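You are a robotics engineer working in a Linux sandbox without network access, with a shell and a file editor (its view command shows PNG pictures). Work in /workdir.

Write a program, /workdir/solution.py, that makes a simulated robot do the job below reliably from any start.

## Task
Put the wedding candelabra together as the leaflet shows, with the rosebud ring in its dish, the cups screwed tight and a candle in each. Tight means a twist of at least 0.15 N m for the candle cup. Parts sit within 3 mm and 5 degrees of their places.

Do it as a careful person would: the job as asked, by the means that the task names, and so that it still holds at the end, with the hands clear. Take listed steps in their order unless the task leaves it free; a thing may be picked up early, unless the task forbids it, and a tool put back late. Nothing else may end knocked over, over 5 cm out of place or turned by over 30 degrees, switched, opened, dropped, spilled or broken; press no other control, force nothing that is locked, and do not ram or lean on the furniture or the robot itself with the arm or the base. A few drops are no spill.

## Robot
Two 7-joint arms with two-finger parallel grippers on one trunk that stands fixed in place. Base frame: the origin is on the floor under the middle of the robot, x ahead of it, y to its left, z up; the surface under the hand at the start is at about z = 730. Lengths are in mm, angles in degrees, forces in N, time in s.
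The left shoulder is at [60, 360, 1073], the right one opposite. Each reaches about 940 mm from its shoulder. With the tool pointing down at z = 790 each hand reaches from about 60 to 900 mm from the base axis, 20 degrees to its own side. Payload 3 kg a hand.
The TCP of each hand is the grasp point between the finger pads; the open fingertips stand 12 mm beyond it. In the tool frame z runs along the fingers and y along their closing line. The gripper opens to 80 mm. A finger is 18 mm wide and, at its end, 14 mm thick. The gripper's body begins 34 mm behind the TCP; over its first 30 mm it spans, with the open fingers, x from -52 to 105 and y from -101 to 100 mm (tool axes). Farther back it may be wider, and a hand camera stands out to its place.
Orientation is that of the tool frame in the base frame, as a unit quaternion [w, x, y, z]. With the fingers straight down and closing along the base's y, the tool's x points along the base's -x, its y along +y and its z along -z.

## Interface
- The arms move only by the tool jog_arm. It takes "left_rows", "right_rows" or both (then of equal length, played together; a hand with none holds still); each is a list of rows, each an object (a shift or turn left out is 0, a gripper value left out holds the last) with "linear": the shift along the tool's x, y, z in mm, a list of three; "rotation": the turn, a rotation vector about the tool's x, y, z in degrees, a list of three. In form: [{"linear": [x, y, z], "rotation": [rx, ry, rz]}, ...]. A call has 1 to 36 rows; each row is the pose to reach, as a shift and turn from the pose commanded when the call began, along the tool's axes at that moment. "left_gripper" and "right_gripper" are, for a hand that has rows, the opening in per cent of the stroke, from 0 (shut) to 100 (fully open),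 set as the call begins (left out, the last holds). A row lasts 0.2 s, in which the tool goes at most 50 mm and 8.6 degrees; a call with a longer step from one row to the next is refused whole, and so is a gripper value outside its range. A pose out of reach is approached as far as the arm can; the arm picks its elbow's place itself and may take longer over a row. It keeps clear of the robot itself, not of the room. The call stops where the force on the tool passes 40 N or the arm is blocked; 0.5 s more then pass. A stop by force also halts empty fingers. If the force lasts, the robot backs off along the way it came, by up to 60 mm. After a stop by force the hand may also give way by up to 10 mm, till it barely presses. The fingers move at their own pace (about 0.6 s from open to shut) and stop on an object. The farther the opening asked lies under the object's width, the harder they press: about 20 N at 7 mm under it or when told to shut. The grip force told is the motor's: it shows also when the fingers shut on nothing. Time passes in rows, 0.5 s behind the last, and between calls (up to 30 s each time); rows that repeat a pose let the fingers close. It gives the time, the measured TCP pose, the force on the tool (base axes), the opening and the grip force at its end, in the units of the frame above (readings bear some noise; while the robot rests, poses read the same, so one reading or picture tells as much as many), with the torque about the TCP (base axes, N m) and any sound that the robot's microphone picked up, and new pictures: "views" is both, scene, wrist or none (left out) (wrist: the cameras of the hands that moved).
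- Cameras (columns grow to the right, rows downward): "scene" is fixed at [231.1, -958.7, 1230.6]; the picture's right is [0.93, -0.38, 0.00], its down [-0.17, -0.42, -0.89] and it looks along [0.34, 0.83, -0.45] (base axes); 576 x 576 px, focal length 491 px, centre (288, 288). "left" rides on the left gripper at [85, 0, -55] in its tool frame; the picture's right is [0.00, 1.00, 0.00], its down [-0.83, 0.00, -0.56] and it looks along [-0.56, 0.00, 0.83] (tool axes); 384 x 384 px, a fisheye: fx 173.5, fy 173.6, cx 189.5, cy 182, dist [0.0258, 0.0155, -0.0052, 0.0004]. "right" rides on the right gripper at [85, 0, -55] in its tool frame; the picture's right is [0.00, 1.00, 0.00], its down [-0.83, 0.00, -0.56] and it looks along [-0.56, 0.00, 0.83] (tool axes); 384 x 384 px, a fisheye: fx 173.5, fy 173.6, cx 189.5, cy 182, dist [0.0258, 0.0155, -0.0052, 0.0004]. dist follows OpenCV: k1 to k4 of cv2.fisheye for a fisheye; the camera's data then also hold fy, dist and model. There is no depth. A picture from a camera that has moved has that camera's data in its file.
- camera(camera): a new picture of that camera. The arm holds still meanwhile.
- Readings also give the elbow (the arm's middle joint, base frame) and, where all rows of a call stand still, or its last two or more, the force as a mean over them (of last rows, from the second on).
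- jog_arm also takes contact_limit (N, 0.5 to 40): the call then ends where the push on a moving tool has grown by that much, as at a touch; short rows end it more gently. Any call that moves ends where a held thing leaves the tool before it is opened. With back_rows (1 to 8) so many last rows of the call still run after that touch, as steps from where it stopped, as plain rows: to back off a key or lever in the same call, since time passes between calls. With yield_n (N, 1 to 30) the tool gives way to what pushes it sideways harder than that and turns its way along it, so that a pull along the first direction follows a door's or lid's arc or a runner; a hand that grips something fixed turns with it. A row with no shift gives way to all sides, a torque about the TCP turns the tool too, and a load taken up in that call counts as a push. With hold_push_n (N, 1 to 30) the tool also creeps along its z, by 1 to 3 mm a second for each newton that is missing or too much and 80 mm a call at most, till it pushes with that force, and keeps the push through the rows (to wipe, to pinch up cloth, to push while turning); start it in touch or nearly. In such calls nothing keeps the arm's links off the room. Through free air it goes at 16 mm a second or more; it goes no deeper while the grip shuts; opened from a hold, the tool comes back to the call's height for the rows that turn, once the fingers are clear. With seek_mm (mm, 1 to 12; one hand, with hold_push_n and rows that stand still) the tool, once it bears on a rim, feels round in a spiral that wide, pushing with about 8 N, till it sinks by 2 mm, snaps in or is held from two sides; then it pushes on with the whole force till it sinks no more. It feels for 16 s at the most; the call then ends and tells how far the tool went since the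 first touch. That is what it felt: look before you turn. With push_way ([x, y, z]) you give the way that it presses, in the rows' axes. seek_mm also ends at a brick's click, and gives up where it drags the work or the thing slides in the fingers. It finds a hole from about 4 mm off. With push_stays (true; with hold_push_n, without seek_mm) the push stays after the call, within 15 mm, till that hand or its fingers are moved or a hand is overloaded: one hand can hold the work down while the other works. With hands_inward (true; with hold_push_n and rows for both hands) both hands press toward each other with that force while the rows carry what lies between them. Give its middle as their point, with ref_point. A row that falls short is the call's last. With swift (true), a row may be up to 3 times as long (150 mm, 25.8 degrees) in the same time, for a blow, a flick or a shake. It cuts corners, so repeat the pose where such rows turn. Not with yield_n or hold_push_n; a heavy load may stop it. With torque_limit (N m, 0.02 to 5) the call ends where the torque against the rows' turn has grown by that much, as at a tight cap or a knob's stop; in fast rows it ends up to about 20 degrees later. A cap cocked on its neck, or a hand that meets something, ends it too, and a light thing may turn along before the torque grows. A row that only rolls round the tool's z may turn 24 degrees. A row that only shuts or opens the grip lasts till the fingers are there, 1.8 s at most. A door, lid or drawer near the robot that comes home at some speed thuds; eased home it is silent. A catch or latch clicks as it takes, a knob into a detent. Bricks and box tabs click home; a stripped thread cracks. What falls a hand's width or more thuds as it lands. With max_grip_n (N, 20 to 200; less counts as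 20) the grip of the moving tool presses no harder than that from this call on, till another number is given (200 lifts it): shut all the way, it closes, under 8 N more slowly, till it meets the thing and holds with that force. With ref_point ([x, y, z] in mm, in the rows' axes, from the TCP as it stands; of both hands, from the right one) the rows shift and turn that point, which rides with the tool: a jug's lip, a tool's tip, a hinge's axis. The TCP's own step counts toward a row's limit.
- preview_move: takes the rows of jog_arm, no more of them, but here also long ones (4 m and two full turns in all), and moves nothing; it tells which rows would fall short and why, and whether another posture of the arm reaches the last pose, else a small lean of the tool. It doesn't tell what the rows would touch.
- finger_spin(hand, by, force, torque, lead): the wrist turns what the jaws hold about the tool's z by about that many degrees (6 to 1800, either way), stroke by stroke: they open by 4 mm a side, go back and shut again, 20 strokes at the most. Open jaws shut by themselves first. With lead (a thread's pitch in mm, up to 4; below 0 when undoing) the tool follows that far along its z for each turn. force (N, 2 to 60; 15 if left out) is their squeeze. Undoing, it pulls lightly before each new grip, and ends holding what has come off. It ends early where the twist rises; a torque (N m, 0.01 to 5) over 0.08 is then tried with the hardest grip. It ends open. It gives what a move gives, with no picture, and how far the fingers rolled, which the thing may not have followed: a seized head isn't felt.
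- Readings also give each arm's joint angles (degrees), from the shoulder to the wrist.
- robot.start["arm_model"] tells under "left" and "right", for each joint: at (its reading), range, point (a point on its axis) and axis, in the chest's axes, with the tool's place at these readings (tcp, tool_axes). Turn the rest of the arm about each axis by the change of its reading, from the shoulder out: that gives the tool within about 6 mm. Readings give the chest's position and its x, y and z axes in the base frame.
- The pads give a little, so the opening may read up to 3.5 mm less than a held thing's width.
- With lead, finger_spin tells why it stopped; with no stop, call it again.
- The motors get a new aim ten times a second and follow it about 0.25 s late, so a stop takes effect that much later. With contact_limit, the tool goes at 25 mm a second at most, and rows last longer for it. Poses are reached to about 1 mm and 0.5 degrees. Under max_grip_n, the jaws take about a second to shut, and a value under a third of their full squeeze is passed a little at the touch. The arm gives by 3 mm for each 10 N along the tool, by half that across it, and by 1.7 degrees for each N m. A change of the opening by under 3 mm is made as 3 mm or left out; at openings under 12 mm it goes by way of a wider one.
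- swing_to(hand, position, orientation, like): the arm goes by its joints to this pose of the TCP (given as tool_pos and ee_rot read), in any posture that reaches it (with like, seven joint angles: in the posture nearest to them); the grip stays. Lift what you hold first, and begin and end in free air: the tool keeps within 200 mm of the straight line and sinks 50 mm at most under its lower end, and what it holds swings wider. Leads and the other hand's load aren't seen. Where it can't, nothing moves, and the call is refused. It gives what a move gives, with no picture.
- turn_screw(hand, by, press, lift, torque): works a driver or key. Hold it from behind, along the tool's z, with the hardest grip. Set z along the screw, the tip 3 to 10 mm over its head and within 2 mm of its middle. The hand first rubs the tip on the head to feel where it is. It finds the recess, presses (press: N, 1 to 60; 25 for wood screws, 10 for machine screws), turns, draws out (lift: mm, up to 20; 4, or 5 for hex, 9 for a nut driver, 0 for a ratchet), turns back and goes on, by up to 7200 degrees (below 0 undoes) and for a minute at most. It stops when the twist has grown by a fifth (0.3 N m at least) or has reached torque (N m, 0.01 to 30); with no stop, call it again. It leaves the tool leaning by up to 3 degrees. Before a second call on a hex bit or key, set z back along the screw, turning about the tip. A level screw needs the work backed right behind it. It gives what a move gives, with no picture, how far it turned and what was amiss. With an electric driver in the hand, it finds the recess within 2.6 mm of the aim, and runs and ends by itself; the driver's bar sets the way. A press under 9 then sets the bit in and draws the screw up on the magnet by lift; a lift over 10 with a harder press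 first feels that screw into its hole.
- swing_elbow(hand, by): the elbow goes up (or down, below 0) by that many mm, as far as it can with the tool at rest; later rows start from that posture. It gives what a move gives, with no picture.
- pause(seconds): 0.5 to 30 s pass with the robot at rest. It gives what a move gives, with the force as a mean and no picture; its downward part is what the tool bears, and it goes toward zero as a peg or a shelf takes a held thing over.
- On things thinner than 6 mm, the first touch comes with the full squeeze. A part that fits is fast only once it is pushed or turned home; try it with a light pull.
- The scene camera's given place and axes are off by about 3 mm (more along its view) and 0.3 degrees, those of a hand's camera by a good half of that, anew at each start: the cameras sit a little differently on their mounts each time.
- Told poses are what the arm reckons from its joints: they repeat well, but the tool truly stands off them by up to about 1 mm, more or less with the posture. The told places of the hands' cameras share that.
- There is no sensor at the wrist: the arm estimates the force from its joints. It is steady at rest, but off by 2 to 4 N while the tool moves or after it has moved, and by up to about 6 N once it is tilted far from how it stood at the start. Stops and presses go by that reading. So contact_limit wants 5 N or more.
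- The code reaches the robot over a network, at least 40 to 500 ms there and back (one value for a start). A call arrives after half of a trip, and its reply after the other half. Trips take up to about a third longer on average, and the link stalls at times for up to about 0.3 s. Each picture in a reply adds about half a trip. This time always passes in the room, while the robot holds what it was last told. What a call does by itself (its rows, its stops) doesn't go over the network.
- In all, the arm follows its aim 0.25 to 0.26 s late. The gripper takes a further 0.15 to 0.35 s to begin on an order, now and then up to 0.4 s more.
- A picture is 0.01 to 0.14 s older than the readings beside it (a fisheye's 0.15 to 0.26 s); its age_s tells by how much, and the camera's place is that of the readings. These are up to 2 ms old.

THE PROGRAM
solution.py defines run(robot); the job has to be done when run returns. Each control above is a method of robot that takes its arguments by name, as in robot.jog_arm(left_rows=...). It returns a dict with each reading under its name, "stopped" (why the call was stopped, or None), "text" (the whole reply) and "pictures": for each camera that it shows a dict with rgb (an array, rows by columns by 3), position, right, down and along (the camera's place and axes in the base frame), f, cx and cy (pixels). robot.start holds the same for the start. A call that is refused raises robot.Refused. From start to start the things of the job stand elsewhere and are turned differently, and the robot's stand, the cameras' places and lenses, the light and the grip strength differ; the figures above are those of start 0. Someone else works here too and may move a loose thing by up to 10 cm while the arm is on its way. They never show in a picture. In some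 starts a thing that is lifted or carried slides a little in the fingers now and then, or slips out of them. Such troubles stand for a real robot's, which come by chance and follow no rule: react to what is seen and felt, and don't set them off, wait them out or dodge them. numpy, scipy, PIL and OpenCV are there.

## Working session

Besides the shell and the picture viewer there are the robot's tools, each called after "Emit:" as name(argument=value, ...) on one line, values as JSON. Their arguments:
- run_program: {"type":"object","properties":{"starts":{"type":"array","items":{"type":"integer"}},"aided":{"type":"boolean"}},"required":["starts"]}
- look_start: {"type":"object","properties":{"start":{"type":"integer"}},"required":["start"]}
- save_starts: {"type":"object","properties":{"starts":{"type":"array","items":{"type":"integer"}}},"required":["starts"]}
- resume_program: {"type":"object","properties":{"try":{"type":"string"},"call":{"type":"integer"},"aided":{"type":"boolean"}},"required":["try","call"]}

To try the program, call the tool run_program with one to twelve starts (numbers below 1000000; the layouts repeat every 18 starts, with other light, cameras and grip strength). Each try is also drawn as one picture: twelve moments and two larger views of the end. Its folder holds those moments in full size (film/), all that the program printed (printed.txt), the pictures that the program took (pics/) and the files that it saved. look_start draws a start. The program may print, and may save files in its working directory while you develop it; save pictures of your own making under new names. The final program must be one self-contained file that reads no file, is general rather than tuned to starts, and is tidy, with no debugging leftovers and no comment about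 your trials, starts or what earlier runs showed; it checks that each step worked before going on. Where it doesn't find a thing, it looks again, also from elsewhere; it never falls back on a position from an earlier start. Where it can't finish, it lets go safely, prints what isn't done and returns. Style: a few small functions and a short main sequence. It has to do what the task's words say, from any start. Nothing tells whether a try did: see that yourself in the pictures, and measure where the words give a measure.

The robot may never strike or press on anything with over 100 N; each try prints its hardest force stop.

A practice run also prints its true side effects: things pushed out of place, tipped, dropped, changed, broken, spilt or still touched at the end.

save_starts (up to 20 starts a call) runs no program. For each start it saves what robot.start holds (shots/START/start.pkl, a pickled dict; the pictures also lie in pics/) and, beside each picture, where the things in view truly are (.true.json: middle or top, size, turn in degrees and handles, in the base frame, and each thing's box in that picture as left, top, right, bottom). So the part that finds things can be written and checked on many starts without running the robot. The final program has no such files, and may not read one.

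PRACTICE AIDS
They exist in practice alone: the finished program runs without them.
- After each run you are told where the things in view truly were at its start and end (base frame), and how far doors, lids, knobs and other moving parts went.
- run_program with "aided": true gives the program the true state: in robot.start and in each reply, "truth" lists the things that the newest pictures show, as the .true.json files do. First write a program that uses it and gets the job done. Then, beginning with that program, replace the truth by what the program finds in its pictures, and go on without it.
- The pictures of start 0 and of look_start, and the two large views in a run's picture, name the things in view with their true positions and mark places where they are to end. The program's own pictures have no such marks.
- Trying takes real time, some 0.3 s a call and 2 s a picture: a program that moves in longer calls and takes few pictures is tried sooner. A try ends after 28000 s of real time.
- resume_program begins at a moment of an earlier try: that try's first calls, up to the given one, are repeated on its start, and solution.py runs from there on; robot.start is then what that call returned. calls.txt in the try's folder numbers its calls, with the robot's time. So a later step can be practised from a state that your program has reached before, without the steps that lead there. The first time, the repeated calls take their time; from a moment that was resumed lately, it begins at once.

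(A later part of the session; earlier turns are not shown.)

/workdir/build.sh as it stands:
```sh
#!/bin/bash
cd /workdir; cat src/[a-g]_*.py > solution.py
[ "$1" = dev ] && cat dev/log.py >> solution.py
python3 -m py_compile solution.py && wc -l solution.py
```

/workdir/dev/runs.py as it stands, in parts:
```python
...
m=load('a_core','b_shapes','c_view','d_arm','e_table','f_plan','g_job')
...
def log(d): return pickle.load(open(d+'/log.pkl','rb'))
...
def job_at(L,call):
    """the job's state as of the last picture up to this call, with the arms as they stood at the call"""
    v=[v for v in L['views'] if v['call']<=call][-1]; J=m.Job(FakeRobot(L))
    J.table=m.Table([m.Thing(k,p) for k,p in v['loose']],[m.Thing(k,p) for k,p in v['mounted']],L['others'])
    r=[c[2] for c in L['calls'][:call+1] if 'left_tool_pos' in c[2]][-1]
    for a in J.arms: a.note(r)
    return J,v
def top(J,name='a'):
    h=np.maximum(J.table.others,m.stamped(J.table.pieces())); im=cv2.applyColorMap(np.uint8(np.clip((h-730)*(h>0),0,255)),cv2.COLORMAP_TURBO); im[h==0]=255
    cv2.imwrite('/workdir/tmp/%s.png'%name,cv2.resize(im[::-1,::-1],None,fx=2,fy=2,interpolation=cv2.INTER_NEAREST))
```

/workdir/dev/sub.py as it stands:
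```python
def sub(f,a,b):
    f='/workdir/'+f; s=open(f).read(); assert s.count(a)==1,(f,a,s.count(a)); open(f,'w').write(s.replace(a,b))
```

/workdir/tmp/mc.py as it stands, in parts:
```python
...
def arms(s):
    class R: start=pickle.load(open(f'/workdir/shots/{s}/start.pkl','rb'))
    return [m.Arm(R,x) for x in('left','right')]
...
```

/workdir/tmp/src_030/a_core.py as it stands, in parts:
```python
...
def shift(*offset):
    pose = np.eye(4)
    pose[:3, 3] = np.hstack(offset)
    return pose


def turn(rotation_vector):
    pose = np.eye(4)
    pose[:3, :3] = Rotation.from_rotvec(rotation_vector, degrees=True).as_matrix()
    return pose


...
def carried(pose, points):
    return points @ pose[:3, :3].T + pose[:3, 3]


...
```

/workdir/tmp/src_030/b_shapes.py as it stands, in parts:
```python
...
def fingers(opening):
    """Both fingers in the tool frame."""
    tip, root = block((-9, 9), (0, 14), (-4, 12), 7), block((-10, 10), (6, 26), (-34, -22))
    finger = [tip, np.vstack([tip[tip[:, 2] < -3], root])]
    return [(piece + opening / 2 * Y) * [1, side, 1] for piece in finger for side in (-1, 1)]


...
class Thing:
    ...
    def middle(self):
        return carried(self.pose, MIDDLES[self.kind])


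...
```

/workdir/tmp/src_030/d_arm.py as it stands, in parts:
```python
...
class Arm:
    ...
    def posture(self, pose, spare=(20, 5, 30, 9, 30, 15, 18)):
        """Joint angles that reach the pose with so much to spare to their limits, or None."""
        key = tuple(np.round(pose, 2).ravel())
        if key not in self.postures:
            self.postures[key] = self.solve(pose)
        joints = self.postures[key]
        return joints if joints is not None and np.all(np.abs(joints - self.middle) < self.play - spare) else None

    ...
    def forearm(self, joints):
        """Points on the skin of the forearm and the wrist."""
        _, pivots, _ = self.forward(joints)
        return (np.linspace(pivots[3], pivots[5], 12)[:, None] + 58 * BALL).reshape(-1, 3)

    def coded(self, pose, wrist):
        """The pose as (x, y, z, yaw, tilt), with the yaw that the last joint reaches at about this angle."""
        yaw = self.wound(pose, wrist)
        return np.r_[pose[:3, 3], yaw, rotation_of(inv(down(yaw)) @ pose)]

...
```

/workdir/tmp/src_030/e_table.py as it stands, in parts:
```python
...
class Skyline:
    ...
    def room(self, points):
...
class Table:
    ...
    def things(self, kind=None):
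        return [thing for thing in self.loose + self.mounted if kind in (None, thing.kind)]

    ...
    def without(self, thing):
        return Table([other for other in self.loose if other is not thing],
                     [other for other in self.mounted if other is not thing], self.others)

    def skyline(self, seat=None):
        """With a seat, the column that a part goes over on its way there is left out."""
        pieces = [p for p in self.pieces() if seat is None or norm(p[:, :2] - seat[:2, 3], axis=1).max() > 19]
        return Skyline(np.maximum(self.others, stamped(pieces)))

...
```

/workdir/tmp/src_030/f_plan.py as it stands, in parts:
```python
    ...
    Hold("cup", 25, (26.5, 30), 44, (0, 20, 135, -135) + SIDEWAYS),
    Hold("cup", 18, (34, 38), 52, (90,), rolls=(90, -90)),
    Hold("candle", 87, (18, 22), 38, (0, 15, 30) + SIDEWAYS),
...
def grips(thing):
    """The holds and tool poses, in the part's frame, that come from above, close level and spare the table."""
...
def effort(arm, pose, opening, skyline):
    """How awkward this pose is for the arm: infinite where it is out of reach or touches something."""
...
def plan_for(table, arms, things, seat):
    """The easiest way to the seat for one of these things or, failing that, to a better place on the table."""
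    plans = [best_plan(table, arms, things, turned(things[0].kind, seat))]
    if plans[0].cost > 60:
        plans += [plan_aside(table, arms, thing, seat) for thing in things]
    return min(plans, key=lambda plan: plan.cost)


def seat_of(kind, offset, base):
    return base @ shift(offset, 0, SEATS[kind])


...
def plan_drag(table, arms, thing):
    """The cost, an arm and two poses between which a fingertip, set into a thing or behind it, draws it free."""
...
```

Emit:
run_program(starts=[18,22,27,28,32,34], aided=true)

```text
start 18: the program ran to its end; ended at 1310 s after 632 calls; force stops 0; side effects: none; picture: runs/031_start18/film.png
truly, at the start (base frame, mm): candelabra foot middle [436.0, -96.0, 789.0], turned -65.0 degrees; flower dish middle [634.0, 91.0, 738.0], turned -15.0 degrees; rosebud ring middle [740.0, -102.0, 742.0], turned 15.0 degrees; column sleeve middle [793.0, 179.0, 757.0], turned 163.0 degrees; candelabra arm bar middle [632.0, -409.0, 745.0], turned -4.0 degrees; drip pan middle [598.0, -222.0, 736.0], turned 60.0 degrees; taper candle middle [704.0, -204.0, 793.0], turned -94.0 degrees; drip pan middle [930.0, -388.0, 736.0], turned 155.0 degrees; taper candle middle [699.0, -269.0, 793.0], turned -94.0 degrees; drip pan middle [561.0, -512.0, 736.0], turned 44.0 degrees; taper candle middle [695.0, -334.0, 793.0], turned -94.0 degrees; candle cup middle [436.0, -304.0, 744.0], turned 159.0 degrees; candle cup middle [657.0, -488.0, 744.0], turned 37.0 degrees; candle cup middle [577.0, -32.0, 744.0], turned -108.0 degrees; yellow potted plant middle [560.0, 324.0, 766.0], turned -90.0 degrees; canopy pole middle [655.0, 340.0, 813.0], turned -90.0 degrees
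truly, at the end (base frame, mm): candelabra foot middle [412.0, -112.0, 789.0], turned -90.0 degrees; flower dish middle [412.0, -113.0, 770.0], turned 153.0 degrees; rosebud ring middle [410.0, -113.0, 777.0], turned -84.0 degrees; column sleeve middle [412.0, -113.0, 792.0], turned 137.0 degrees; candelabra arm bar middle [412.0, -112.0, 834.0], turned 91.0 degrees; drip pan middle [412.0, -113.0, 847.0], turned 161.0 degrees; taper candle middle [411.0, -34.0, 913.0], turned -44.0 degrees; drip pan middle [411.0, -35.0, 847.0], turned -21.0 degrees; taper candle middle [414.0, -190.0, 913.0], turned -59.0 degrees; drip pan middle [414.0, -190.0, 847.0], turned 89.0 degrees; taper candle middle [412.0, -112.0, 913.0], turned -44.0 degrees; candle cup middle [411.0, -34.0, 861.0], turned 73.0 degrees; candle cup middle [412.0, -112.0, 861.0], turned -18.0 degrees; candle cup middle [413.0, -190.0, 861.0], turned -62.0 degrees; tealight holder middle [420.0, -750.0, 741.0], turned -90.0 degrees; purple potted plant middle [560.0, 480.0, 766.0], turned -90.0 degrees
Setback: the sleeve isn't where it was.
The candelabra is put together.

start 22: the program ran to its end; ended at 1534 s after 661 calls; force stops 0; side effects: none; picture: runs/031_start22/film.png
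truly, at the start (base frame, mm): candelabra foot middle [564.0, 10.0, 789.0], turned -87.0 degrees; flower dish middle [571.0, 163.0, 738.0], turned -109.0 degrees; rosebud ring middle [717.0, 143.0, 742.0], turned 34.0 degrees; column sleeve middle [594.0, 289.0, 757.0], turned 173.0 degrees; candelabra arm bar middle [633.0, -441.0, 745.0], turned 116.0 degrees; drip pan middle [877.0, -289.0, 736.0], turned -5.0 degrees; taper candle middle [667.0, -125.0, 793.0], turned -74.0 degrees; drip pan middle [439.0, -250.0, 736.0], turned 163.0 degrees; taper candle middle [685.0, -187.0, 793.0], turned -74.0 degrees; drip pan middle [576.0, -263.0, 736.0], turned 172.0 degrees; taper candle middle [703.0, -250.0, 793.0], turned -74.0 degrees; candle cup middle [744.0, 33.0, 744.0], turned -23.0 degrees; candle cup middle [452.0, 86.0, 744.0], turned 130.0 degrees; candle cup middle [480.0, -114.0, 744.0], turned -169.0 degrees; canopy pole middle [655.0, 390.0, 813.0], turned -90.0 degrees; canopy pole middle [715.0, 390.0, 813.0], turned -90.0 degrees
truly, at the end (base frame, mm): candelabra foot middle [486.0, 285.0, 789.0], turned -92.0 degrees; flower dish middle [486.0, 285.0, 770.0], turned -138.0 degrees; rosebud ring middle [487.0, 284.0, 777.0], turned 153.0 degrees; column sleeve middle [486.0, 286.0, 792.0], turned 30.0 degrees; candelabra arm bar middle [486.0, 285.0, 834.0], turned 87.0 degrees; drip pan middle [491.0, 363.0, 847.0], turned -28.0 degrees; taper candle middle [482.0, 207.0, 913.0], turned -48.0 degrees; drip pan middle [482.0, 207.0, 847.0], turned 173.0 degrees; taper candle middle [486.0, 285.0, 913.0], turned -78.0 degrees; drip pan middle [486.0, 285.0, 847.0], turned -147.0 degrees; taper candle middle [490.0, 363.0, 913.0], turned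 -138.0 degrees; candle cup middle [490.0, 363.0, 861.0], turned 53.0 degrees; candle cup middle [482.0, 207.0, 861.0], turned -87.0 degrees; candle cup middle [486.0, 285.0, 861.0], turned -34.0 degrees; tealight holder middle [420.0, -700.0, 741.0], turned -90.0 degrees; purple potted plant middle [560.0, 530.0, 766.0], turned -90.0 degrees
Setback: the pan didn't come up: stopped in row 5 (left hand): the held thing left the tool; the commanded pose is now the measured one.
The candelabra is put together.

start 27: the program ran to its end; ended at 1289 s after 639 calls; force stops 0; side effects: none; picture: runs/031_start27/film.png
truly, at the start (base frame, mm): candelabra foot middle [613.0, 84.0, 789.0], turned 15.0 degrees; flower dish middle [616.0, 260.0, 738.0], turned -61.0 degrees; rosebud ring middle [757.0, 248.0, 742.0], turned -102.0 degrees; column sleeve middle [449.0, 163.0, 757.0], turned -47.0 degrees; candelabra arm bar middle [642.0, -398.0, 745.0], turned -92.0 degrees; drip pan middle [642.0, -249.0, 736.0], turned -38.0 degrees; taper candle middle [745.0, -65.0, 793.0], turned -90.0 degrees; drip pan middle [444.0, 51.0, 736.0], turned -36.0 degrees; taper candle middle [745.0, -130.0, 793.0], turned -90.0 degrees; drip pan middle [505.0, -44.0, 736.0], turned 79.0 degrees; taper candle middle [745.0, -195.0, 793.0], turned -90.0 degrees; candle cup middle [740.0, -267.0, 744.0], turned 20.0 degrees; candle cup middle [828.0, -179.0, 744.0], turned -52.0 degrees; candle cup middle [592.0, -76.0, 744.0], turned -31.0 degrees; yellow potted plant middle [560.0, 474.0, 766.0], turned -90.0 degrees; canopy pole middle [655.0, 490.0, 813.0], turned -90.0 degrees
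truly, at the end (base frame, mm): candelabra foot middle [611.0, 11.0, 789.0], turned 14.0 degrees; flower dish middle [611.0, 10.0, 770.0], turned 150.0 degrees; rosebud ring middle [609.0, 7.0, 777.0], turned -88.0 degrees; column sleeve middle [611.0, 10.0, 792.0], turned -57.0 degrees; candelabra arm bar middle [611.0, 10.0, 834.0], turned -166.0 degrees; drip pan middle [611.0, 11.0, 847.0], turned -41.0 degrees; taper candle middle [745.0, -65.0, 793.0], turned -90.0 degrees; drip pan middle [535.0, -9.0, 847.0], turned -120.0 degrees; taper candle middle [745.0, -130.0, 793.0], turned -90.0 degrees; drip pan middle [686.0, 29.0, 847.0], turned 171.0 degrees; taper candle middle [745.0, -195.0, 793.0], turned -90.0 degrees; candle cup middle [611.0, 11.0, 861.0], turned 95.0 degrees; candle cup middle [828.0, -179.0, 744.0], turned -52.0 degrees; candle cup middle [536.0, -9.0, 861.0], turned -140.0 degrees; tealight holder middle [420.0, -600.0, 741.0], turned -90.0 degrees; pink potted plant middle [560.0, 552.0, 766.0], turned -90.0 degrees
Setback: no hand can bring the cup to its place.
Setback: no hand can bring the cup to its place.
Setback: no hand can bring the cup to its place.
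Setback: no hand can bring the cup to its place.
Setback: no hand can bring the cup to its place.
Setback: no hand can bring the cup to its place.
Setback: no hand can bring the cup to its place.
Not done: set on the cup, screw the cup tight, check the ring, set on the candle, set on the candle, set on the candle, check a candle, check a candle, check a candle.

start 28: the program ran to its end; ended at 1151 s after 590 calls; force stops 0; side effects: none; picture: runs/031_start28/film.png
truly, at the start (base frame, mm): candelabra foot middle [730.0, -21.0, 789.0], turned -178.0 degrees; flower dish middle [726.0, 142.0, 738.0], turned -53.0 degrees; rosebud ring middle [830.0, 318.0, 742.0], turned 175.0 degrees; column sleeve middle [670.0, 307.0, 757.0], turned -18.0 degrees; candelabra arm bar middle [756.0, -425.0, 745.0], turned -177.0 degrees; drip pan middle [518.0, 37.0, 736.0], turned -7.0 degrees; taper candle middle [780.0, -161.0, 793.0], turned -70.0 degrees; drip pan middle [662.0, -200.0, 736.0], turned 35.0 degrees; taper candle middle [802.0, -222.0, 793.0], turned -70.0 degrees; drip pan middle [489.0, -92.0, 736.0], turned -12.0 degrees; taper candle middle [824.0, -284.0, 793.0], turned -70.0 degrees; candle cup middle [590.0, 103.0, 744.0], turned -107.0 degrees; candle cup middle [664.0, -303.0, 744.0], turned 25.0 degrees; candle cup middle [853.0, -16.0, 744.0], turned -14.0 degrees; canopy pole middle [755.0, 440.0, 813.0], turned -90.0 degrees; yellow potted plant middle [660.0, 424.0, 766.0], turned -90.0 degrees
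truly, at the end (base frame, mm): candelabra foot middle [481.0, 273.0, 789.0], turned -178.0 degrees; flower dish middle [480.0, 273.0, 770.0], turned 40.0 degrees; rosebud ring middle [479.0, 274.0, 777.0], turned -84.0 degrees; column sleeve middle [481.0, 273.0, 792.0], turned -4.0 degrees; candelabra arm bar middle [481.0, 272.0, 834.0], turned -179.0 degrees; drip pan middle [404.0, 271.0, 847.0], turned 69.0 degrees; taper candle middle [480.0, 272.0, 913.0], turned -58.0 degrees; drip pan middle [481.0, 273.0, 847.0], turned 151.0 degrees; taper candle middle [403.0, 270.0, 913.0], turned -13.0 degrees; drip pan middle [559.0, 275.0, 847.0], turned 76.0 degrees; taper candle middle [559.0, 275.0, 913.0], turned -13.0 degrees; candle cup middle [481.0, 273.0, 861.0], turned 62.0 degrees; candle cup middle [559.0, 274.0, 861.0], turned -87.0 degrees; candle cup middle [403.0, 271.0, 861.0], turned -123.0 degrees; tealight holder middle [520.0, -650.0, 741.0], turned -90.0 degrees; purple potted plant middle [660.0, 580.0, 766.0], turned -90.0 degrees
The candelabra is put together.

start 32: the program ran to its end; ended at 1448 s after 723 calls; force stops 0; side effects: none; picture: runs/031_start32/film.png
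truly, at the start (base frame, mm): candelabra foot middle [826.0, 78.0, 789.0], turned -171.0 degrees; flower dish middle [665.0, 98.0, 738.0], turned 16.0 degrees; rosebud ring middle [731.0, 334.0, 742.0], turned -11.0 degrees; column sleeve middle [601.0, 377.0, 757.0], turned -147.0 degrees; candelabra arm bar middle [580.0, -218.0, 745.0], turned 0.0 degrees; drip pan middle [622.0, 252.0, 736.0], turned -112.0 degrees; taper candle middle [766.0, -83.0, 793.0], turned -83.0 degrees; drip pan middle [493.0, -69.0, 736.0], turned 98.0 degrees; taper candle middle [773.0, -147.0, 793.0], turned -83.0 degrees; drip pan middle [592.0, -283.0, 736.0], turned -148.0 degrees; taper candle middle [781.0, -212.0, 793.0], turned -83.0 degrees; candle cup middle [669.0, -281.0, 744.0], turned -83.0 degrees; candle cup middle [560.0, 133.0, 744.0], turned -43.0 degrees; candle cup middle [528.0, 67.0, 744.0], turned -146.0 degrees; yellow potted plant middle [660.0, 474.0, 766.0], turned -90.0 degrees; canopy pole middle [755.0, 490.0, 813.0], turned -90.0 degrees
truly, at the end (base frame, mm): candelabra foot middle [616.0, -135.0, 789.0], turned -151.0 degrees; flower dish middle [616.0, -135.0, 770.0], turned -180.0 degrees; rosebud ring middle [614.0, -133.0, 777.0], turned -61.0 degrees; column sleeve middle [615.0, -134.0, 792.0], turned 130.0 degrees; candelabra arm bar middle [616.0, -134.0, 834.0], turned 29.0 degrees; drip pan middle [548.0, -172.0, 847.0], turned 174.0 degrees; taper candle middle [684.0, -98.0, 913.0], turned -76.0 degrees; drip pan middle [615.0, -135.0, 847.0], turned 21.0 degrees; taper candle middle [547.0, -172.0, 913.0], turned -121.0 degrees; drip pan middle [683.0, -97.0, 847.0], turned 21.0 degrees; taper candle middle [616.0, -135.0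, 913.0], turned -76.0 degrees; candle cup middle [684.0, -97.0, 861.0], turned -75.0 degrees; candle cup middle [616.0, -135.0, 861.0], turned -84.0 degrees; candle cup middle [547.0, -172.0, 861.0], turned -79.0 degrees; tealight holder middle [520.0, -600.0, 741.0], turned -90.0 degrees; walnut block middle [635.0, -642.0, 745.0], turned -90.0 degrees
Setback: the sleeve isn't where it was.
Setback: the left hand didn't get there: stopped in row 5 (left hand): the held thing left the tool; the commanded pose is now the measured one.
Setback: the cup didn't come up: stopped in row 5 (right hand): the held thing left the tool; the commanded pose is now the measured one.
The candelabra is put together.

start 34: the program ran to its end; ended at 1301 s after 609 calls; force stops 0; side effects: none; picture: runs/031_start34/film.png
truly, at the start (base frame, mm): candelabra foot middle [691.0, -3.0, 789.0], turned -92.0 degrees; flower dish middle [540.0, 58.0, 738.0], turned -109.0 degrees; rosebud ring middle [824.0, 137.0, 742.0], turned -71.0 degrees; column sleeve middle [756.0, 237.0, 757.0], turned -69.0 degrees; candelabra arm bar middle [772.0, -330.0, 745.0], turned 84.0 degrees; drip pan middle [692.0, -169.0, 736.0], turned -78.0 degrees; taper candle middle [848.0, -191.0, 793.0], turned -85.0 degrees; drip pan middle [685.0, -248.0, 736.0], turned -22.0 degrees; taper candle middle [853.0, -256.0, 793.0], turned -85.0 degrees; drip pan middle [531.0, -77.0, 736.0], turned 19.0 degrees; taper candle middle [858.0, -321.0, 793.0], turned -85.0 degrees; candle cup middle [813.0, -107.0, 744.0], turned -68.0 degrees; candle cup middle [617.0, -342.0, 744.0], turned -36.0 degrees; candle cup middle [601.0, -270.0, 744.0], turned 30.0 degrees; canopy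 pole middle [755.0, 340.0, 813.0], turned -90.0 degrees; yellow potted plant middle [660.0, 324.0, 766.0], turned -90.0 degrees
truly, at the end (base frame, mm): candelabra foot middle [451.0, 196.0, 789.0], turned -76.0 degrees; flower dish middle [451.0, 195.0, 770.0], turned 55.0 degrees; rosebud ring middle [451.0, 197.0, 777.0], turned 20.0 degrees; column sleeve middle [451.0, 196.0, 792.0], turned 176.0 degrees; candelabra arm bar middle [451.0, 195.0, 834.0], turned 104.0 degrees; drip pan middle [469.0, 119.0, 847.0], turned -62.0 degrees; taper candle middle [469.0, 119.0, 913.0], turned 119.0 degrees; drip pan middle [451.0, 195.0, 847.0], turned 23.0 degrees; taper candle middle [433.0, 271.0, 913.0], turned -91.0 degrees; drip pan middle [433.0, 271.0, 847.0], turned 71.0 degrees; taper candle middle [451.0, 196.0, 913.0], turned -77.0 degrees; candle cup middle [451.0, 196.0, 861.0], turned -59.0 degrees; candle cup middle [469.0, 120.0, 861.0], turned -43.0 degrees; candle cup middle [433.0, 271.0, 861.0], turned -108.0 degrees; tealight holder middle [520.0, -750.0, 741.0], turned -90.0 degrees
Setback: the cup isn't where it was.
The candelabra is put together.
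```

```bash
cd /workdir && grep -v "jog_arm\|base \|touch\|seen" runs/031_start27/log.txt | cut -c1-200 | head -70; grep "RING MEAN\|PUSH\|pushed" runs/031_start*/log.txt | cut -c6-150;  grep "RING \[" runs/031_start*/log.txt | cut -c6-150
```

```text
[51 63] survey [array([-2.1,  1.3,  1.1]), array([-3. , -0.2,  2.6])] lacks [] [('ring', array([757., 248., 742.])), ('pan', array([504., -44., 736.]))]
[51 63] TAKE dish left [615.9 260.1 738.5] cost 27 pick [29. 42.] place [ 613.1   84.4  781.4 -119.4   42. ]
[65 98]   took 71.4 [-14.  50.  21.  91.   6.  77.  31.]
[78 145]   LOWERED dish True [0.5 0.3 0.3]
[80 149]   SEATED dish True
[84 153] TAKE ring left [756.7 247.8 741.8] cost 35 pick [-150.5   42. ] place [ 612.    12.6  797.9 -134.4   42. ]
[97 181]   took 16.6 [ -21.   52.   38.  100. -106.   46.  -64.]
[111 213]   LOWERED ring True [ 0.2 -1.2  9.9]
[113 218]   SEATED ring True
[119 222] PUSH [0.9 0.4 0. ] 10
[122 233] swing left True [-151.4   67.6  124.2  148.5  -49.8   87.1    3.1] [-39.3 -34.1  -1.  153.1  -0.8  61.1 -39.9]
[132 251]   pushed left [669.1  39.1 831.6  25.   -0.2   0.1   0. ]
[132 251] TAKE sleeve right [449.5 163.4 757.1] cost 1 pick [99.6  0. ] place [613.9  13.5 817.4  90.6  -0. ]
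[145 274]   took 26.3 [ 31.  41.  25. 103. -25.  42. -30.]
[157 302]   LOWERED sleeve True [ 0.5 -0.2 -0.7]
[159 306]   SEATED sleeve True
[181 338] TAKE bar right [ 641.2 -398.3  745.4] cost 0 pick [88.2  0. ] place [611.6  12.3 836.4  15.8  -0. ]
[193 365]   took 24.8 [-15.  34.  10. 119. -13.  29. -83.]
[205 399]   LOWERED bar True [ 1.4 -0.3  0.1]
[207 402]   SEATED bar True
[210 405] TAKE pan right [ 640.6 -249.1  736.1] cost 0 pick [31.3  0. ] place [612.7  12.7 855.4  30.7   0. ]
[220 421]   took 48.5 [  7.  35.   4. 117.  -5.  28. -17.]
[232 441]   LOWERED pan True [ 0.3  0.7 -0. ]
[234 445]   SEATED pan True
[237 447] TAKE pan right [443.7  51.2 736.1] cost 0 pick [112.9   0. ] place [535.9  -8.9 855.4  30.5   0. ]
[247 461]   took 49.2 [ 26.  34.  19. 122. -23.  27. -51.]
[259 483]   LOWERED pan True [ 0.5 -0.1 -2.5]
[261 486]   SEATED pan True
[264 489] DRAG pan [504.3 -43.8 736. ] [ 527.8  -84.5  750.  -150.    -0.    45.     0. ] [ 441.2 -134.5  750.  -150.     0.    45.    -0. ]
[332 611] survey [array([-2.1,  1.1,  1. ]), array([-3.1, -0.3,  2.9])] lacks [] []
[332 611] TAKE pan left [431.1 -83.4 736.1] cost 0 pick [-89.6   0. ] place [686.2  33.3 855.5   0.4   0. ]
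[345 636]   took 48.5 [-84. -47. 135. 115.  53.  41. -73.]
[357 657]   LOWERED pan True [ 0.5 -0.1 -3. ]
[359 661]   SEATED pan True
[362 663] TAKE cup right [ 739.3 -268.3  744.3] cost 47 pick [ 32.1 -28. ] place [610.9  13.  871.9 135.5  62. ]
[365 670] swing left True [-76.4 -40.6  33.1 152.6  23.2  65.2 -60.5] [-39.  -34.3  -1.3 153.3  -0.8  60.8 -39.7]
[378 689]   took 28.5 [ -7.  45.  18. 111.  28.   1. -55.]
[384 698]   slide 0 ERR cup [ 1.  -0.8  0.8] tilt 62 yaw 135.0
[393 722]   LOWERED cup True [1.2 0.6 1.1]
[395 726]   SEATED cup True
[408 774]     finger_spin right [] [612.4, 11.7, 872.9] F [-0.3, 0.0, 0.7] w 44.8 ['fingers rolled: 400.0', 'strokes: 4']
[410 807]     finger_spin right [] [612.2, 11.7, 872.0] F [-1.2, 1.1, -0.2] w 44.4 ['fingers rolled: 400.0', 'strokes: 4']
[412 839]     finger_spin right [] [612.4, 11.8, 870.1] F [0.5, 1.3, -0.7] w 44.0 ['fingers rolled: 302.0', 'strokes: 4', 'stopped: the twist at the wrist rose to the torque asked for']
[414 842] TAKE cup left [591.1 -75.5 744.3] cost 83 pick [-119.1   45. ] place [ 442.3 -182.3  747.1 -135.    45. ]
[418 858] swing right True [ -2.2 -41.8 -35.2 152.1 -24.8  66.1 -19.3] [-39.  -34.2  -1.4 153.2  -0.8  60.9 -39.8]
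[433 883]   took 35.5 [ 42.  58.  11.  75. -54.  76. -44.]
[442 902] TAKE cup left [ 442.3 -182.3  744.3] cost 21 pick [-45. -15.] place [ 534.6  -11.8  871.9 -133.9   75. ]
[454 920]   took 27.8 [ 43.  41.  10. 111. -29.  15.  31.]
[458 926]   slide 0 ERR cup [-0.2 -0.7  0.7] tilt 75 yaw -97.0
[466 942]   LOWERED cup True [ 0.9  0.2 -0.2]
[468 945]   SEATED cup True
[481 992]     finger_spin left [] [535.8, -9.8, 873.2] F [-0.5, 0.7, 0.1] w 44.8 ['fingers rolled: 400.0', 'strokes: 4']
[483 1026]     finger_spin left [] [536.2, -9.4, 871.3] F [0.4, 1.3, -1.4] w 44.0 ['fingers rolled: 400.0', 'strokes: 4']
[485 1058]     finger_spin left [] [535.8, -8.7, 870.8] F [-0.4, 0.4, -1.2] w 44.4 ['fingers rolled: 302.0', 'strokes: 4', 'stopped: the twist at the wrist rose to the torque asked for']
[487 1061] MISHAP no hand can bring the cup to its place
[487 1061] MISHAP no hand can bring the cup to its place
[487 1061] MISHAP no hand can bring the cup to its place
[487 1061] MISHAP no hand can bring the cup to its place
[537 1137] survey [array([-1.9,  1.2,  1.2]), array([-3.2, -0.2,  2.7])] lacks [] []
[537 1137] MISHAP no hand can bring the cup to its place
[586 1204] survey [array([-1.9,  1.2,  1. ]), array([-3. , -0.2,  2.8])] lacks [] []
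[586 1204] MISHAP no hand can bring the cup to its place
[609 1244] swing left True [-77.1 -41.2  33.8 151.8  23.3  66.3 -60. ] [-38.9 -34.2  -1.6 153.2  -0.8  60.9 -39.7]
[636 1273] survey [array([-1.6,  1.3,  1.1]), array([-3. , -0.4,  2.7])] lacks [] []
[636 1273] MISHAP no hand can bring the cup to its place
[639 1289] swing right True [-152.2   66.7  124.3  148.9  -49.5   85.6    2.5] [-39.2 -34.3  -1.2 153.3  -0.8  60.8 -40. ]
[639 1289] END cpu 91
031_start18/log.txt:[139 271] PUSH [1.  0.3 0. ] 10
031_start18/log.txt:[148 285]   pushed right [470.4 -96.1 831.8  16.2   0.   -0.3  -0. ]
031_start18/log.txt:[535 1166]   RING MEAN [-1.8 -0.4]
031_start22/log.txt:[133 260] PUSH [0.9 0.5 0. ] 10
031_start22/log.txt:[142 276]   pushed left [538.9 314.4 831.6  29.2   0.1   0.1   0. ]
031_start22/log.txt:[533 1285]   RING MEAN [-0.9 -2.9]
031_start22/log.txt:[533 1285] PUSH [-0.9 -2.9  0. ] 6
031_start22/log.txt:[544 1311]   pushed left [ 432.6  256.9  831.3 -152.    -0.1   70.2   -0. ]
031_start22/log.txt:[552 1326]   RING MEAN [ 0.9 -1.2]
031_start27/log.txt:[119 222] PUSH [0.9 0.4 0. ] 10
031_start27/log.txt:[132 251]   pushed left [669.1  39.1 831.6  25.   -0.2   0.1   0. ]
031_start28/log.txt:[131 218] PUSH [1.  0.3 0. ] 10
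031_start28/log.txt:[140 230]   pushed left [538.9 290.2 831.5  17.2  -0.2  -0.   -0. ]
031_start28/log.txt:[451 944]   RING MEAN [-3.1 -1.8]
031_start28/log.txt:[451 944] PUSH [-3.1 -1.8  0. ] 6
031_start28/log.txt:[463 965]   pushed left [ 449.8  221.7  831.8 -120.2   -0.5   70.     0. ]
031_start28/log.txt:[471 977]   RING MEAN [-1.6  1. ]
031_start32/log.txt:[143 270] PUSH [ 0.3 -1.   0. ] 10
031_start32/log.txt:[152 284]   pushed left [ 632.3 -193.1  831.6  -75.6   -0.     0.     0. ]
031_start32/log.txt:[606 1272]   RING MEAN [-1.6  1.9]
031_start32/log.txt:[606 1272] PUSH [-1.6  1.9  0. ] 6
031_start32/log.txt:[616 1289]   pushed right [575.5 -88.7 831.7 131.3   0.2  70.1  -0. ]
031_start32/log.txt:[624 1302]   RING MEAN [-0.9  1.4]
031_start34/log.txt:[134 253] PUSH [ 0.1 -1.   0. ] 10
031_start34/log.txt:[143 268]   pushed left [461.1 136.6 831.6 -81.6  -0.1  -0.4   0. ]
031_start34/log.txt:[464 1049]   RING MEAN [0.  2.5]
031_start34/log.txt:[464 1049] PUSH [0.  2.5 0. ] 6
031_start34/log.txt:[477 1076]   pushed left [481.6 247.4 831.   60.    0.1  69.9   0. ]
031_start34/log.txt:[485 1089]   RING MEAN [-1.2  1.5]
031_start34/log.txt:[485 1089] PUSH [-1.2  1.5  0. ] 7
031_start34/log.txt:[495 1106]   pushed left [ 396.   171.3  830.4 -154.7    0.1   70.1    0. ]
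031_start34/log.txt:[503 1119]   RING MEAN [0.  1.6]
031_start18/log.txt:[531 1159]   RING [-1.   0.2] [-2. -1.]
031_start18/log.txt:[535 1166]   RING [-2.5 -1. ] [-2. -1.]
031_start22/log.txt:[529 1276]   RING [-1.5 -3.5] [-1. -3.]
031_start22/log.txt:[533 1285]   RING [-0.2 -2.2] [-1. -3.]
031_start22/log.txt:[548 1317]   RING [ 0.8 -2. ] [ 1. -1.]
031_start22/log.txt:[552 1326]   RING [ 1.  -0.5] [ 1. -1.]
031_start28/log.txt:[447 937]   RING [-3.5 -2. ] [-3. -1.]
031_start28/log.txt:[451 944]   RING [-2.8 -1.5] [-3. -1.]
031_start28/log.txt:[467 970]   RING [-2.   0.8] [-2.  1.]
031_start28/log.txt:[471 977]   RING [-1.2  1.2] [-2.  1.]
031_start32/log.txt:[602 1264]   RING [-1.2  2. ] [-2.  2.]
031_start32/log.txt:[606 1272]   RING [-2.   1.8] [-2.  2.]
031_start32/log.txt:[620 1294]   RING [-1.   1.2] [-2.  2.]
031_start32/log.txt:[624 1302]   RING [-0.8  1.5] [-2.  2.]
031_start34/log.txt:[460 1041]   RING [0.2 2.5] [0. 2.]
031_start34/log.txt:[464 1049]   RING [-0.2  2.5] [0. 2.]
031_start34/log.txt:[481 1081]   RING [-0.5  1.8] [-1.  0.]
031_start34/log.txt:[485 1089]   RING [-2.   1.2] [-1.  0.]
031_start34/log.txt:[499 1111]   RING [-0.2  1.2] [0. 1.]
031_start34/log.txt:[503 1119]   RING [0.2 2. ] [0. 1.]
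```

View /workdir/runs/031_start27/film.png

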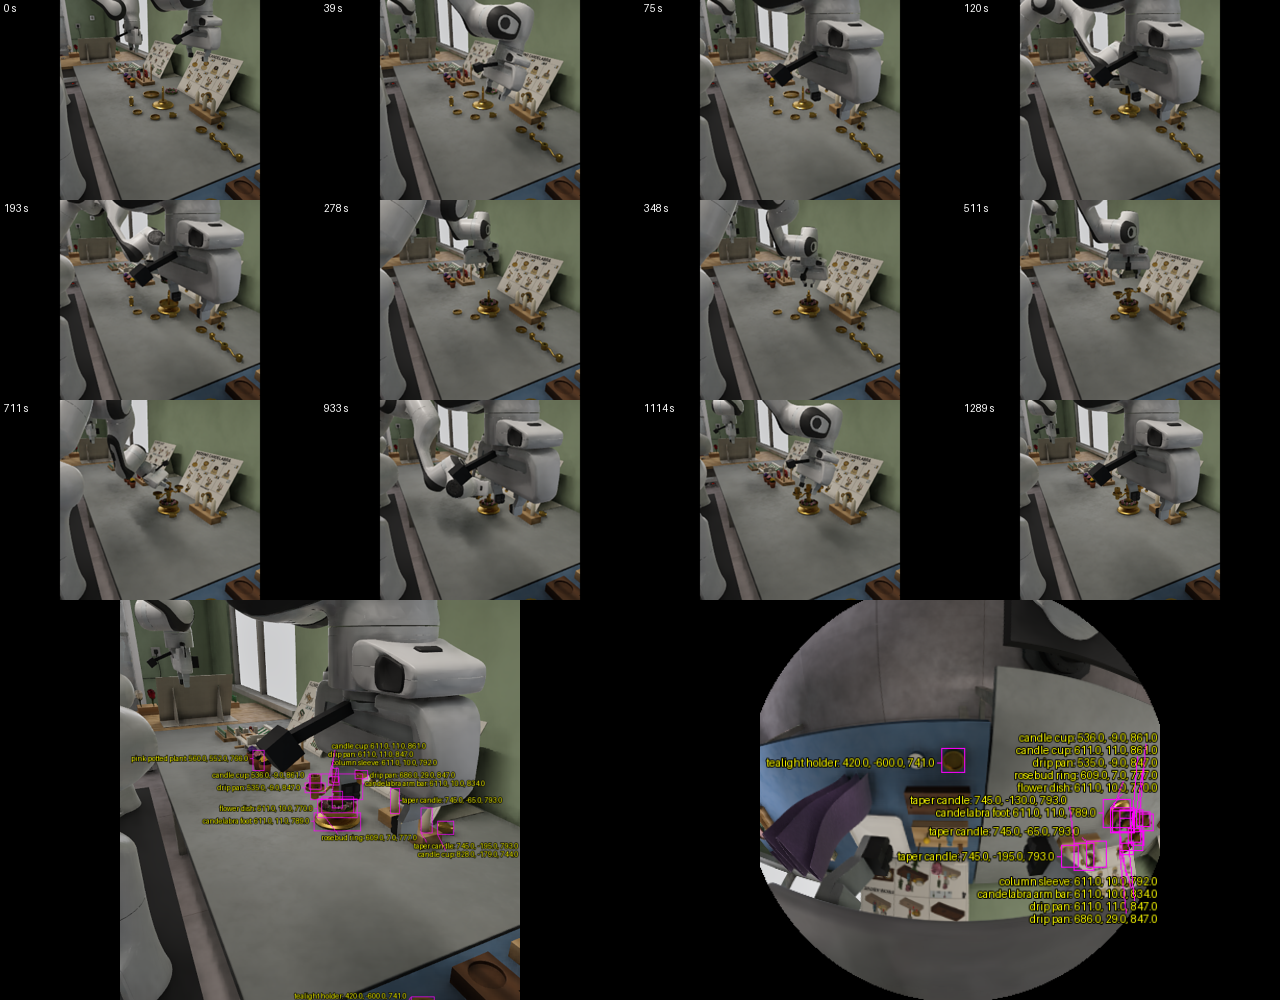

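```bash
cd /workdir && grep "TAKE cup\|DRAG\|TAKE foot" runs/025_start27/log.txt runs/024_start9/log.txt | cut -c1-200; cat > tmp/why.py <<'E'
import sys; sys.path.insert(0,'dev')
from runs import *
L=log(sys.argv[1]); J,v=job_at(L,int(sys.argv[2])); top(J)
cup=min(J.table.things('cup'),key=lambda t:norm(t.middle()[:2]-[828,-179])); print(cup.middle(),cup.pose[:3,2])
sk=J.table.without(cup).skyline()
rows=[]
for hold,grip in m.grips(cup):
    for arm in J.arms:
        pose=cup.pose@grip
        rooms=[sk.room(m.carried(pose,p)) for p in (np.vstack(m.fingers(hold.loose)),m.HAND)]
        q=arm.posture(pose); q2=arm.posture(pose,(0,)*7)
        fr=sk.room(arm.forearm(q2)) if q2 is not None else None
        if q2 is not None: print(arm.side,hold.height,arm.coded(pose,0)[3:].round(),rooms,fr,q is not None,q2.round(),m.effort(arm,pose,hold.loose,sk))
print(m.plan_drag(J.table,J.arms,cup)[0])
E
python3 tmp/why.py runs/031_start27 487; echo; grep -n "TAKE cup" runs/025_start27/log.txt | tail -2
```

```text
runs/025_start27/log.txt:[51 63] TAKE foot left [613.2  84.1 748.2] cost 0 pick [-58.6   0. ] place [635. 105. 834. -60.   0.]
runs/025_start27/log.txt:[306 512] TAKE cup left [591.3 -75.7 744.4] cost 39 pick [-209.2   15. ] place [627.  107.4 871.5 -60.2 -75. ]
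runs/025_start27/log.txt:[355 683] TAKE cup right [ 739.1 -268.3  744.3] cost 46 pick [ 30.6 -15. ] place [559.5  68.9 871.5 134.3  75. ]
runs/025_start27/log.txt:[404 848] TAKE cup right [ 826.7 -178.8  744.4] cost 364 pick [39.  0.] place [397.3 -72.7 744.3 135.    0. ]
runs/025_start27/log.txt:[429 895] TAKE cup left [397.3 -72.7 744.3] cost 21 pick [-135.   15.] place [696.  145.6 871.5 -75.7 -75. ]
runs/024_start9/log.txt:[257 414] TAKE cup right [ 737.7 -265.9  744.5] cost 47 pick [ 29.4 -28. ] place [607.9  84.1 871.2 135.9  62. ]
runs/024_start9/log.txt:[302 568] TAKE cup right [590.2 -75.1 744.3] cost 63 pick [60.  0.] place [410.  -72.  744.3  -0.    0. ]
runs/024_start9/log.txt:[319 602] TAKE cup right [410.  -72.  744.3] cost 21 pick [90. 15.] place [533.2  60.2 871.2 106.  -75. ]
[ 826.89 -178.94  744.41] [-0.64  0.76  0.  ]
right 25 [130.  -0.  -0.  -0.] [2, 0] 20 True [  14.   74.    0.   48.   -0.   58. -116.] inf
right 25 [130.   0.  15.  -0.] [0, 0] 20 True [  20.   68.   -7.   61.  -10.   46. -105.] inf
right 25 [130.   0.  30.  -0.] [0, 0] 20 True [ 28.  68. -16.  66. -22.  40. -91.] inf
right 25 [130.   0.  45.  -0.] [0, 0] 20 True [ 37.  71. -27.  67. -31.  39. -77.] inf
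right 25 [-50.  -0.   0.   0.] [2, 0] 20 True [15. 74. -2. 48.  2. 58. 63.] inf
right 25 [-50.  -0. -15.   0.] [0, 0] 20 True [ 22.  69. -11.  61.  -6.  46.  73.] inf
right 25 [-50.  -0. -28.  -0.] [0, 0] 20 True [ 31.  69. -20.  66. -12.  39.  83.] inf
right 18 [-140.   -0.   45.    0.] [0, 0] 20 False [ -22.   78.   40.   80.  -47.    0. -195.] inf
right 18 [ 40.  -0. -45.  -0.] [0, 0] 20 True [-14.  71.  36.  84.  12.  -3. -64.] inf
right 18 [-140.   -0.   30.   -0.] [0, 0] 20 False [ -14.   70.   32.   78.  -32.   15. -199.] inf
right 18 [ 40.  -0. -30.  -0.] [0, 0] 20 True [  1.  64.  16.  80.  12.  13. -47.] inf
right 18 [-140.   -0.   15.   -0.] [6, 0] 20 False [  -3.   68.   22.   69.  -21.   35. -201.] inf
right 18 [ 40.  -0. -15.  -0.] [6, 0] 20 True [  9.  65.   5.  69.   6.  33. -34.] inf
right 18 [-140.   -0.    0.    0.] [6, 0] 20 False [   7.   76.   13.   45.  -14.   60. -202.] inf
right 18 [40. -0. -0. -0.] [6, 0] 20 True [ 13.  75.   0.  45.   0.  60. -27.] inf
inf

141:[404 848] TAKE cup right [ 826.7 -178.8  744.4] cost 364 pick [39.  0.] place [397.3 -72.7 744.3 135.    0. ]
147:[429 895] TAKE cup left [397.3 -72.7 744.3] cost 21 pick [-135.   15.] place [696.  145.6 871.5 -75.7 -75. ]
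```

```bash
cd /workdir && grep -h -o "^runs.*\|.*" /dev/null; for f in runs/02[4578]_*/log.txt runs/03*/log.txt; do s=$(echo $f | sed 's/.*start\([0-9]*\).*/\1/'); awk -v f=$f -v l=$((s%18)) '/TAKE/{for(i=1;i<=NF;i++) if($i=="cost" && $(i+1)>90) print "L" l, substr(f,6,11), $0} /DRAG/{print "L" l, substr(f,6,11), $0}' $f; done | sort | cut -c1-170
```

```text
L0 025_start18 [281 492] DRAG pan [ 929.3 -387.8  736.1] [ 929.3 -434.8  750.     0.     0.   -32.     0. ] [ 832.7 -460.7  750.    -0.    -0.   -32.    -0. ]
L0 030_start18 [283 517] DRAG pan [ 929.3 -387.7  736. ] [ 929.3 -434.7  750.    -0.    -0.   -32.    -0. ] [ 829.3 -434.7  750.     0.     0.   -32.     0. ]
L0 031_start18 [289 521] DRAG pan [ 929.1 -387.9  736. ] [ 929.1 -434.9  750.    -0.    -0.   -32.    -0. ] [ 832.5 -460.8  750.     0.     0.   -32.     0. ]
L1 030_start19 [392 893] TAKE cup right [ 885.1 -355.1  744.3] cost 92 pick [ -5. -15.] place [617.7  27.7 746.2 135.  -15. ]
L7 027_start25 [602 1211] DRAG candle [712.8 -98.  740.5] [ 712.8  -75.4  750.  -180.    -0.    32.     0. ] [ 712.8   24.6  750.  -180.    -0.    32.     0. ]
L9 025_start27 [404 848] TAKE cup right [ 826.7 -178.8  744.4] cost 364 pick [39.  0.] place [397.3 -72.7 744.3 135.    0. ]
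L9 031_start27 [264 489] DRAG pan [504.3 -43.8 736. ] [ 527.8  -84.5  750.  -150.    -0.    45.     0. ] [ 441.2 -134.5  750.  -150.     0.    45.    -0. ]
```

View /workdir/tmp/a.png

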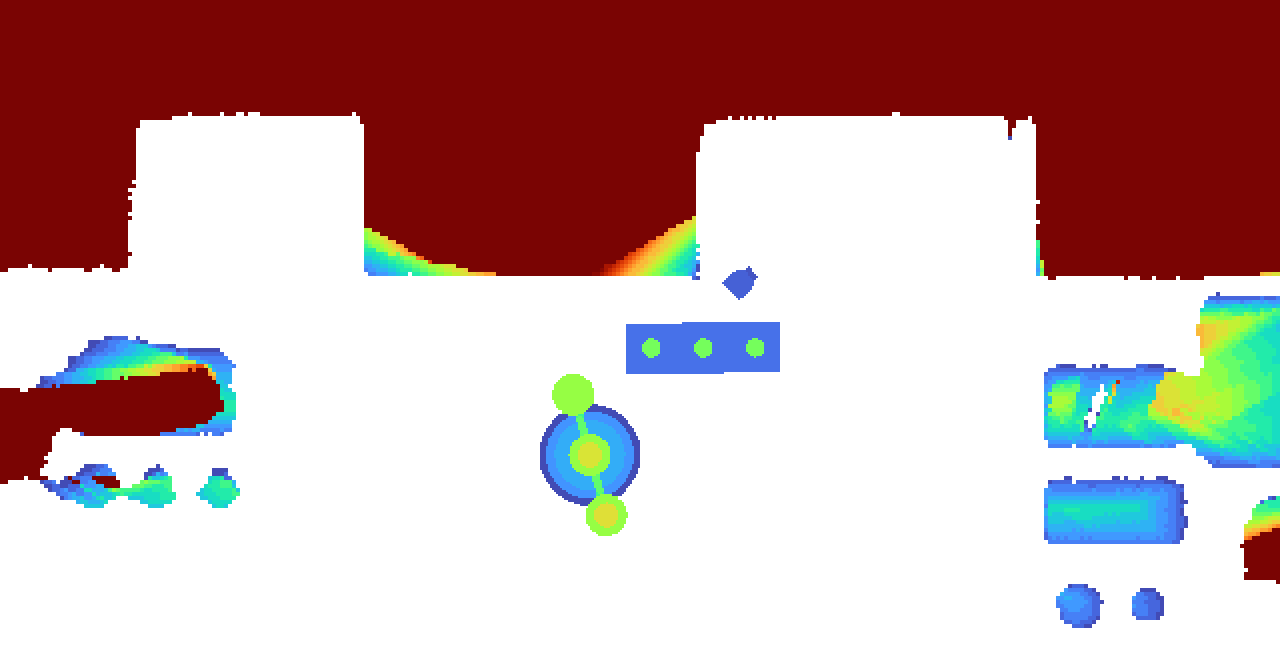

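```bash
cd /workdir && cat > tmp/why2.py <<'E'
import sys; sys.path.insert(0,'dev')
from runs import *
for d,c in (('runs/031_start27',487),('runs/025_start27',403)):
  L=log(d); J,v=job_at(L,c)
  cup=min(J.table.things('cup'),key=lambda t:norm(t.middle()[:2]-[828,-179])); print(d,cup.middle(),cup.pose[:3,2])
  sk=J.table.without(cup).skyline()
  for skew in (-25,-20,-15,-10,-5,0,5,10,15,20,25):
    t=m.Thing('cup',m.shift(cup.middle())@m.turn(skew*m.Z)@m.shift(-cup.middle())@cup.pose); out=[]
    for hold,grip in m.grips(t):
      for arm in J.arms:
        pose=t.pose@grip; e=m.effort(arm,pose,hold.loose,sk)
        if e<np.inf: out.append((round(e),arm.side,hold.height,tuple(arm.coded(pose,0)[[3,5]].round()),[sk.room(m.carried(pose,p)) for p in (np.vstack(m.fingers(hold.loose)),m.HAND)]))
    print(skew,sorted(out)[:3])
E
python3 tmp/why2.py | sed 's/np.float64//g'
```

```text
runs/031_start27 [ 826.89 -178.94  744.41] [-0.64  0.76  0.  ]
-25 [(305, 'right', 18, ((-165.0), (0.0)), [6, 2])]
-20 [(35, 'right', 18, ((-160.0), (0.0)), [12, 6])]
-15 []
-10 []
-5 [(31, 'right', 18, ((35.0), (0.0)), [12, 6])]
0 []
5 []
10 []
15 []
20 []
25 []
runs/025_start27 [ 826.74 -178.81  744.41] [-0.63  0.78  0.  ]
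-25 []
-20 []
-15 []
-10 []
-5 [(298, 'right', 18, ((34.0), (-0.0)), [12, 2])]
0 [(301, 'right', 18, ((39.0), (0.0)), [6, 2])]
5 []
10 []
15 []
20 []
25 []
```

```bash
cd /workdir && cat > tmp/why3.py <<'E'
import sys; sys.path.insert(0,'dev')
from runs import *
rng=np.random.default_rng(0); SK=np.arange(-30,11,2.5); print(SK)
for d,c in (('runs/031_start27',487),('runs/025_start27',403),('runs/024_start9',300)):
  L=log(d)
  for k in range(6):
    J,v=job_at(L,c)
    cup=min(J.table.things('cup'),key=lambda t:norm(t.middle()[:2]-[828,-179]))
    if k:
      about=lambda t,s,a: m.shift(t.middle()+np.r_[rng.normal(0,s,2),0])@m.turn(rng.normal(0,a)*m.Z)@m.shift(-t.middle())
      cup.pose=about(cup,.7,2)@cup.pose; mo=about(J.table.things('rack')[0],.7,.4)
      for t in J.table.things('rack')+J.table.things('candle'): t.pose=mo@t.pose
    sk=J.table.without(cup).skyline(); row=[]
    for skew in SK:
      t=m.Thing('cup',m.shift(cup.middle())@m.turn(skew*m.Z)@m.shift(-cup.middle())@cup.pose)
      e=min(m.effort(J.arms[1],t.pose@g,h.loose,sk) for h,g in m.grips(t))
      row.append('.' if e==np.inf else 'x' if e>200 else 'O')
    print(d,' '.join(row))
E
python3 tmp/why3.py
```

```text
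[-30.  -27.5 -25.  -22.5 -20.  -17.5 -15.  -12.5 -10.   -7.5  -5.   -2.5   0.    2.5   5.    7.5  10. ]
runs/031_start27 . . x O O x . . . x O x . . . . .
runs/031_start27 . . O O x . . . x O O x . . . . .
runs/031_start27 . x x x O x x . . . O O x . . . .
runs/031_start27 . . x O O O x . . . x O x . . . .
runs/031_start27 . . x O O . . . . x x O x . . . .
runs/031_start27 . . x x O x . . . x O O x . . . .
runs/025_start27 . . . . . . . . . x x O x . . . .
runs/025_start27 . . . . . . . . . x x O x . . . .
runs/025_start27 . . . x . . . . . x O x . . . . .
runs/025_start27 . . . . . . . . . x O O x . . . .
runs/025_start27 . x x x x x . . . x O O x . . . .
runs/025_start27 . . . . . . . . . . x x . . . . .
runs/024_start9 . . . . . . . . . . x O x . . . .
runs/024_start9 . . x . . . . . x O O x . . . . .
runs/024_start9 x . . x . . . . . x O O x . . . .
runs/024_start9 . . . . . . . . x O O x . . . . .
runs/024_start9 . x . . x . . . . x x O x . . . .
runs/024_start9 . . . x . . . . . . x x . . . . .
```

```bash
cd /workdir && PYTHONPATH=dev python3 - <<'E'
from sub import sub
sub('src/f_plan.py','rolls=(90, -90))','rolls=(85, 90, 95, -85, -90, -95))')
E
cat > tmp/why4.py <<'E'
import sys; sys.path.insert(0,'dev')
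from runs import *
for d,c in (('runs/031_start27',487),('runs/025_start27',403)):
  L=log(d); J,v=job_at(L,c)
  cup=min(J.table.things('cup'),key=lambda t:norm(t.middle()[:2]-[828,-179])); t=time.time()
  p=m.plan_for(J.table,J.arms,[cup],m.seat_of('cup',78,J.base)); print(p.cost,p.arm.side,p.arm.coded(cup.pose@p.grip,0),p.goal[:3,3],time.time()-t)
E
python3 tmp/why4.py; ./build.sh dev; bash dev/allfake.sh >/dev/null 2>&1;  cat tmp/f0.txt tmp/f1.txt | grep -v "^The cand" | tr '\n' ' '
```

```text
94.24547912544159 right [ 826.89 -178.94  744.41   35.16   -0.      0.      0.  ] [ 455.  -195.   744.3] 5.433647394180298
360.28419276779533 right [ 826.74 -178.81  744.41   34.04   -0.      0.     -0.  ] [410.  -60.  744.3] 5.273913621902466
1411 solution.py
layout 0    drag pan    calls 379 26s layout 1    calls 372 35s layout 2    calls 355 18s layout 3    calls 350 20s layout 4    unreachable left travel [524.44 353.17 944.   133.    -0.    -0.    -0.  ]    unreachable left travel [524.44 353.17 946.5  133.    -0.    -0.    -0.  ]    unreachable left travel [456.74 337.93 931.5  118.1    0.    -0.     0.  ]    calls 358 18s layout 5    calls 368 30s layout 6    calls 353 26s layout 7    calls 362 31s layout 8    calls 375 30s layout 9    calls 359 43s layout 10    calls 357 22s layout 11    calls 350 16s layout 12    calls 355 22s layout 13    calls 351 16s layout 14    calls 355 24s layout 15    calls 365 21s layout 16    unreachable left travel [439.9  253.07 931.5  104.58  -0.     0.     0.  ]    calls 360 14s layout 17    calls 377 15s 
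```

```bash
cd /workdir && ./build.sh && grep -c "truth\|pickle\|open(" solution.py; awk 'length>120' solution.py; python3 -m pyflakes solution.py 2>&1 | head; rm -rf tmp/src_032; cp -r src tmp/src_032; cp solution.py tmp/solution_032.py
```

```text
1342 solution.py
0
python3.13: No module named pyflakes
```

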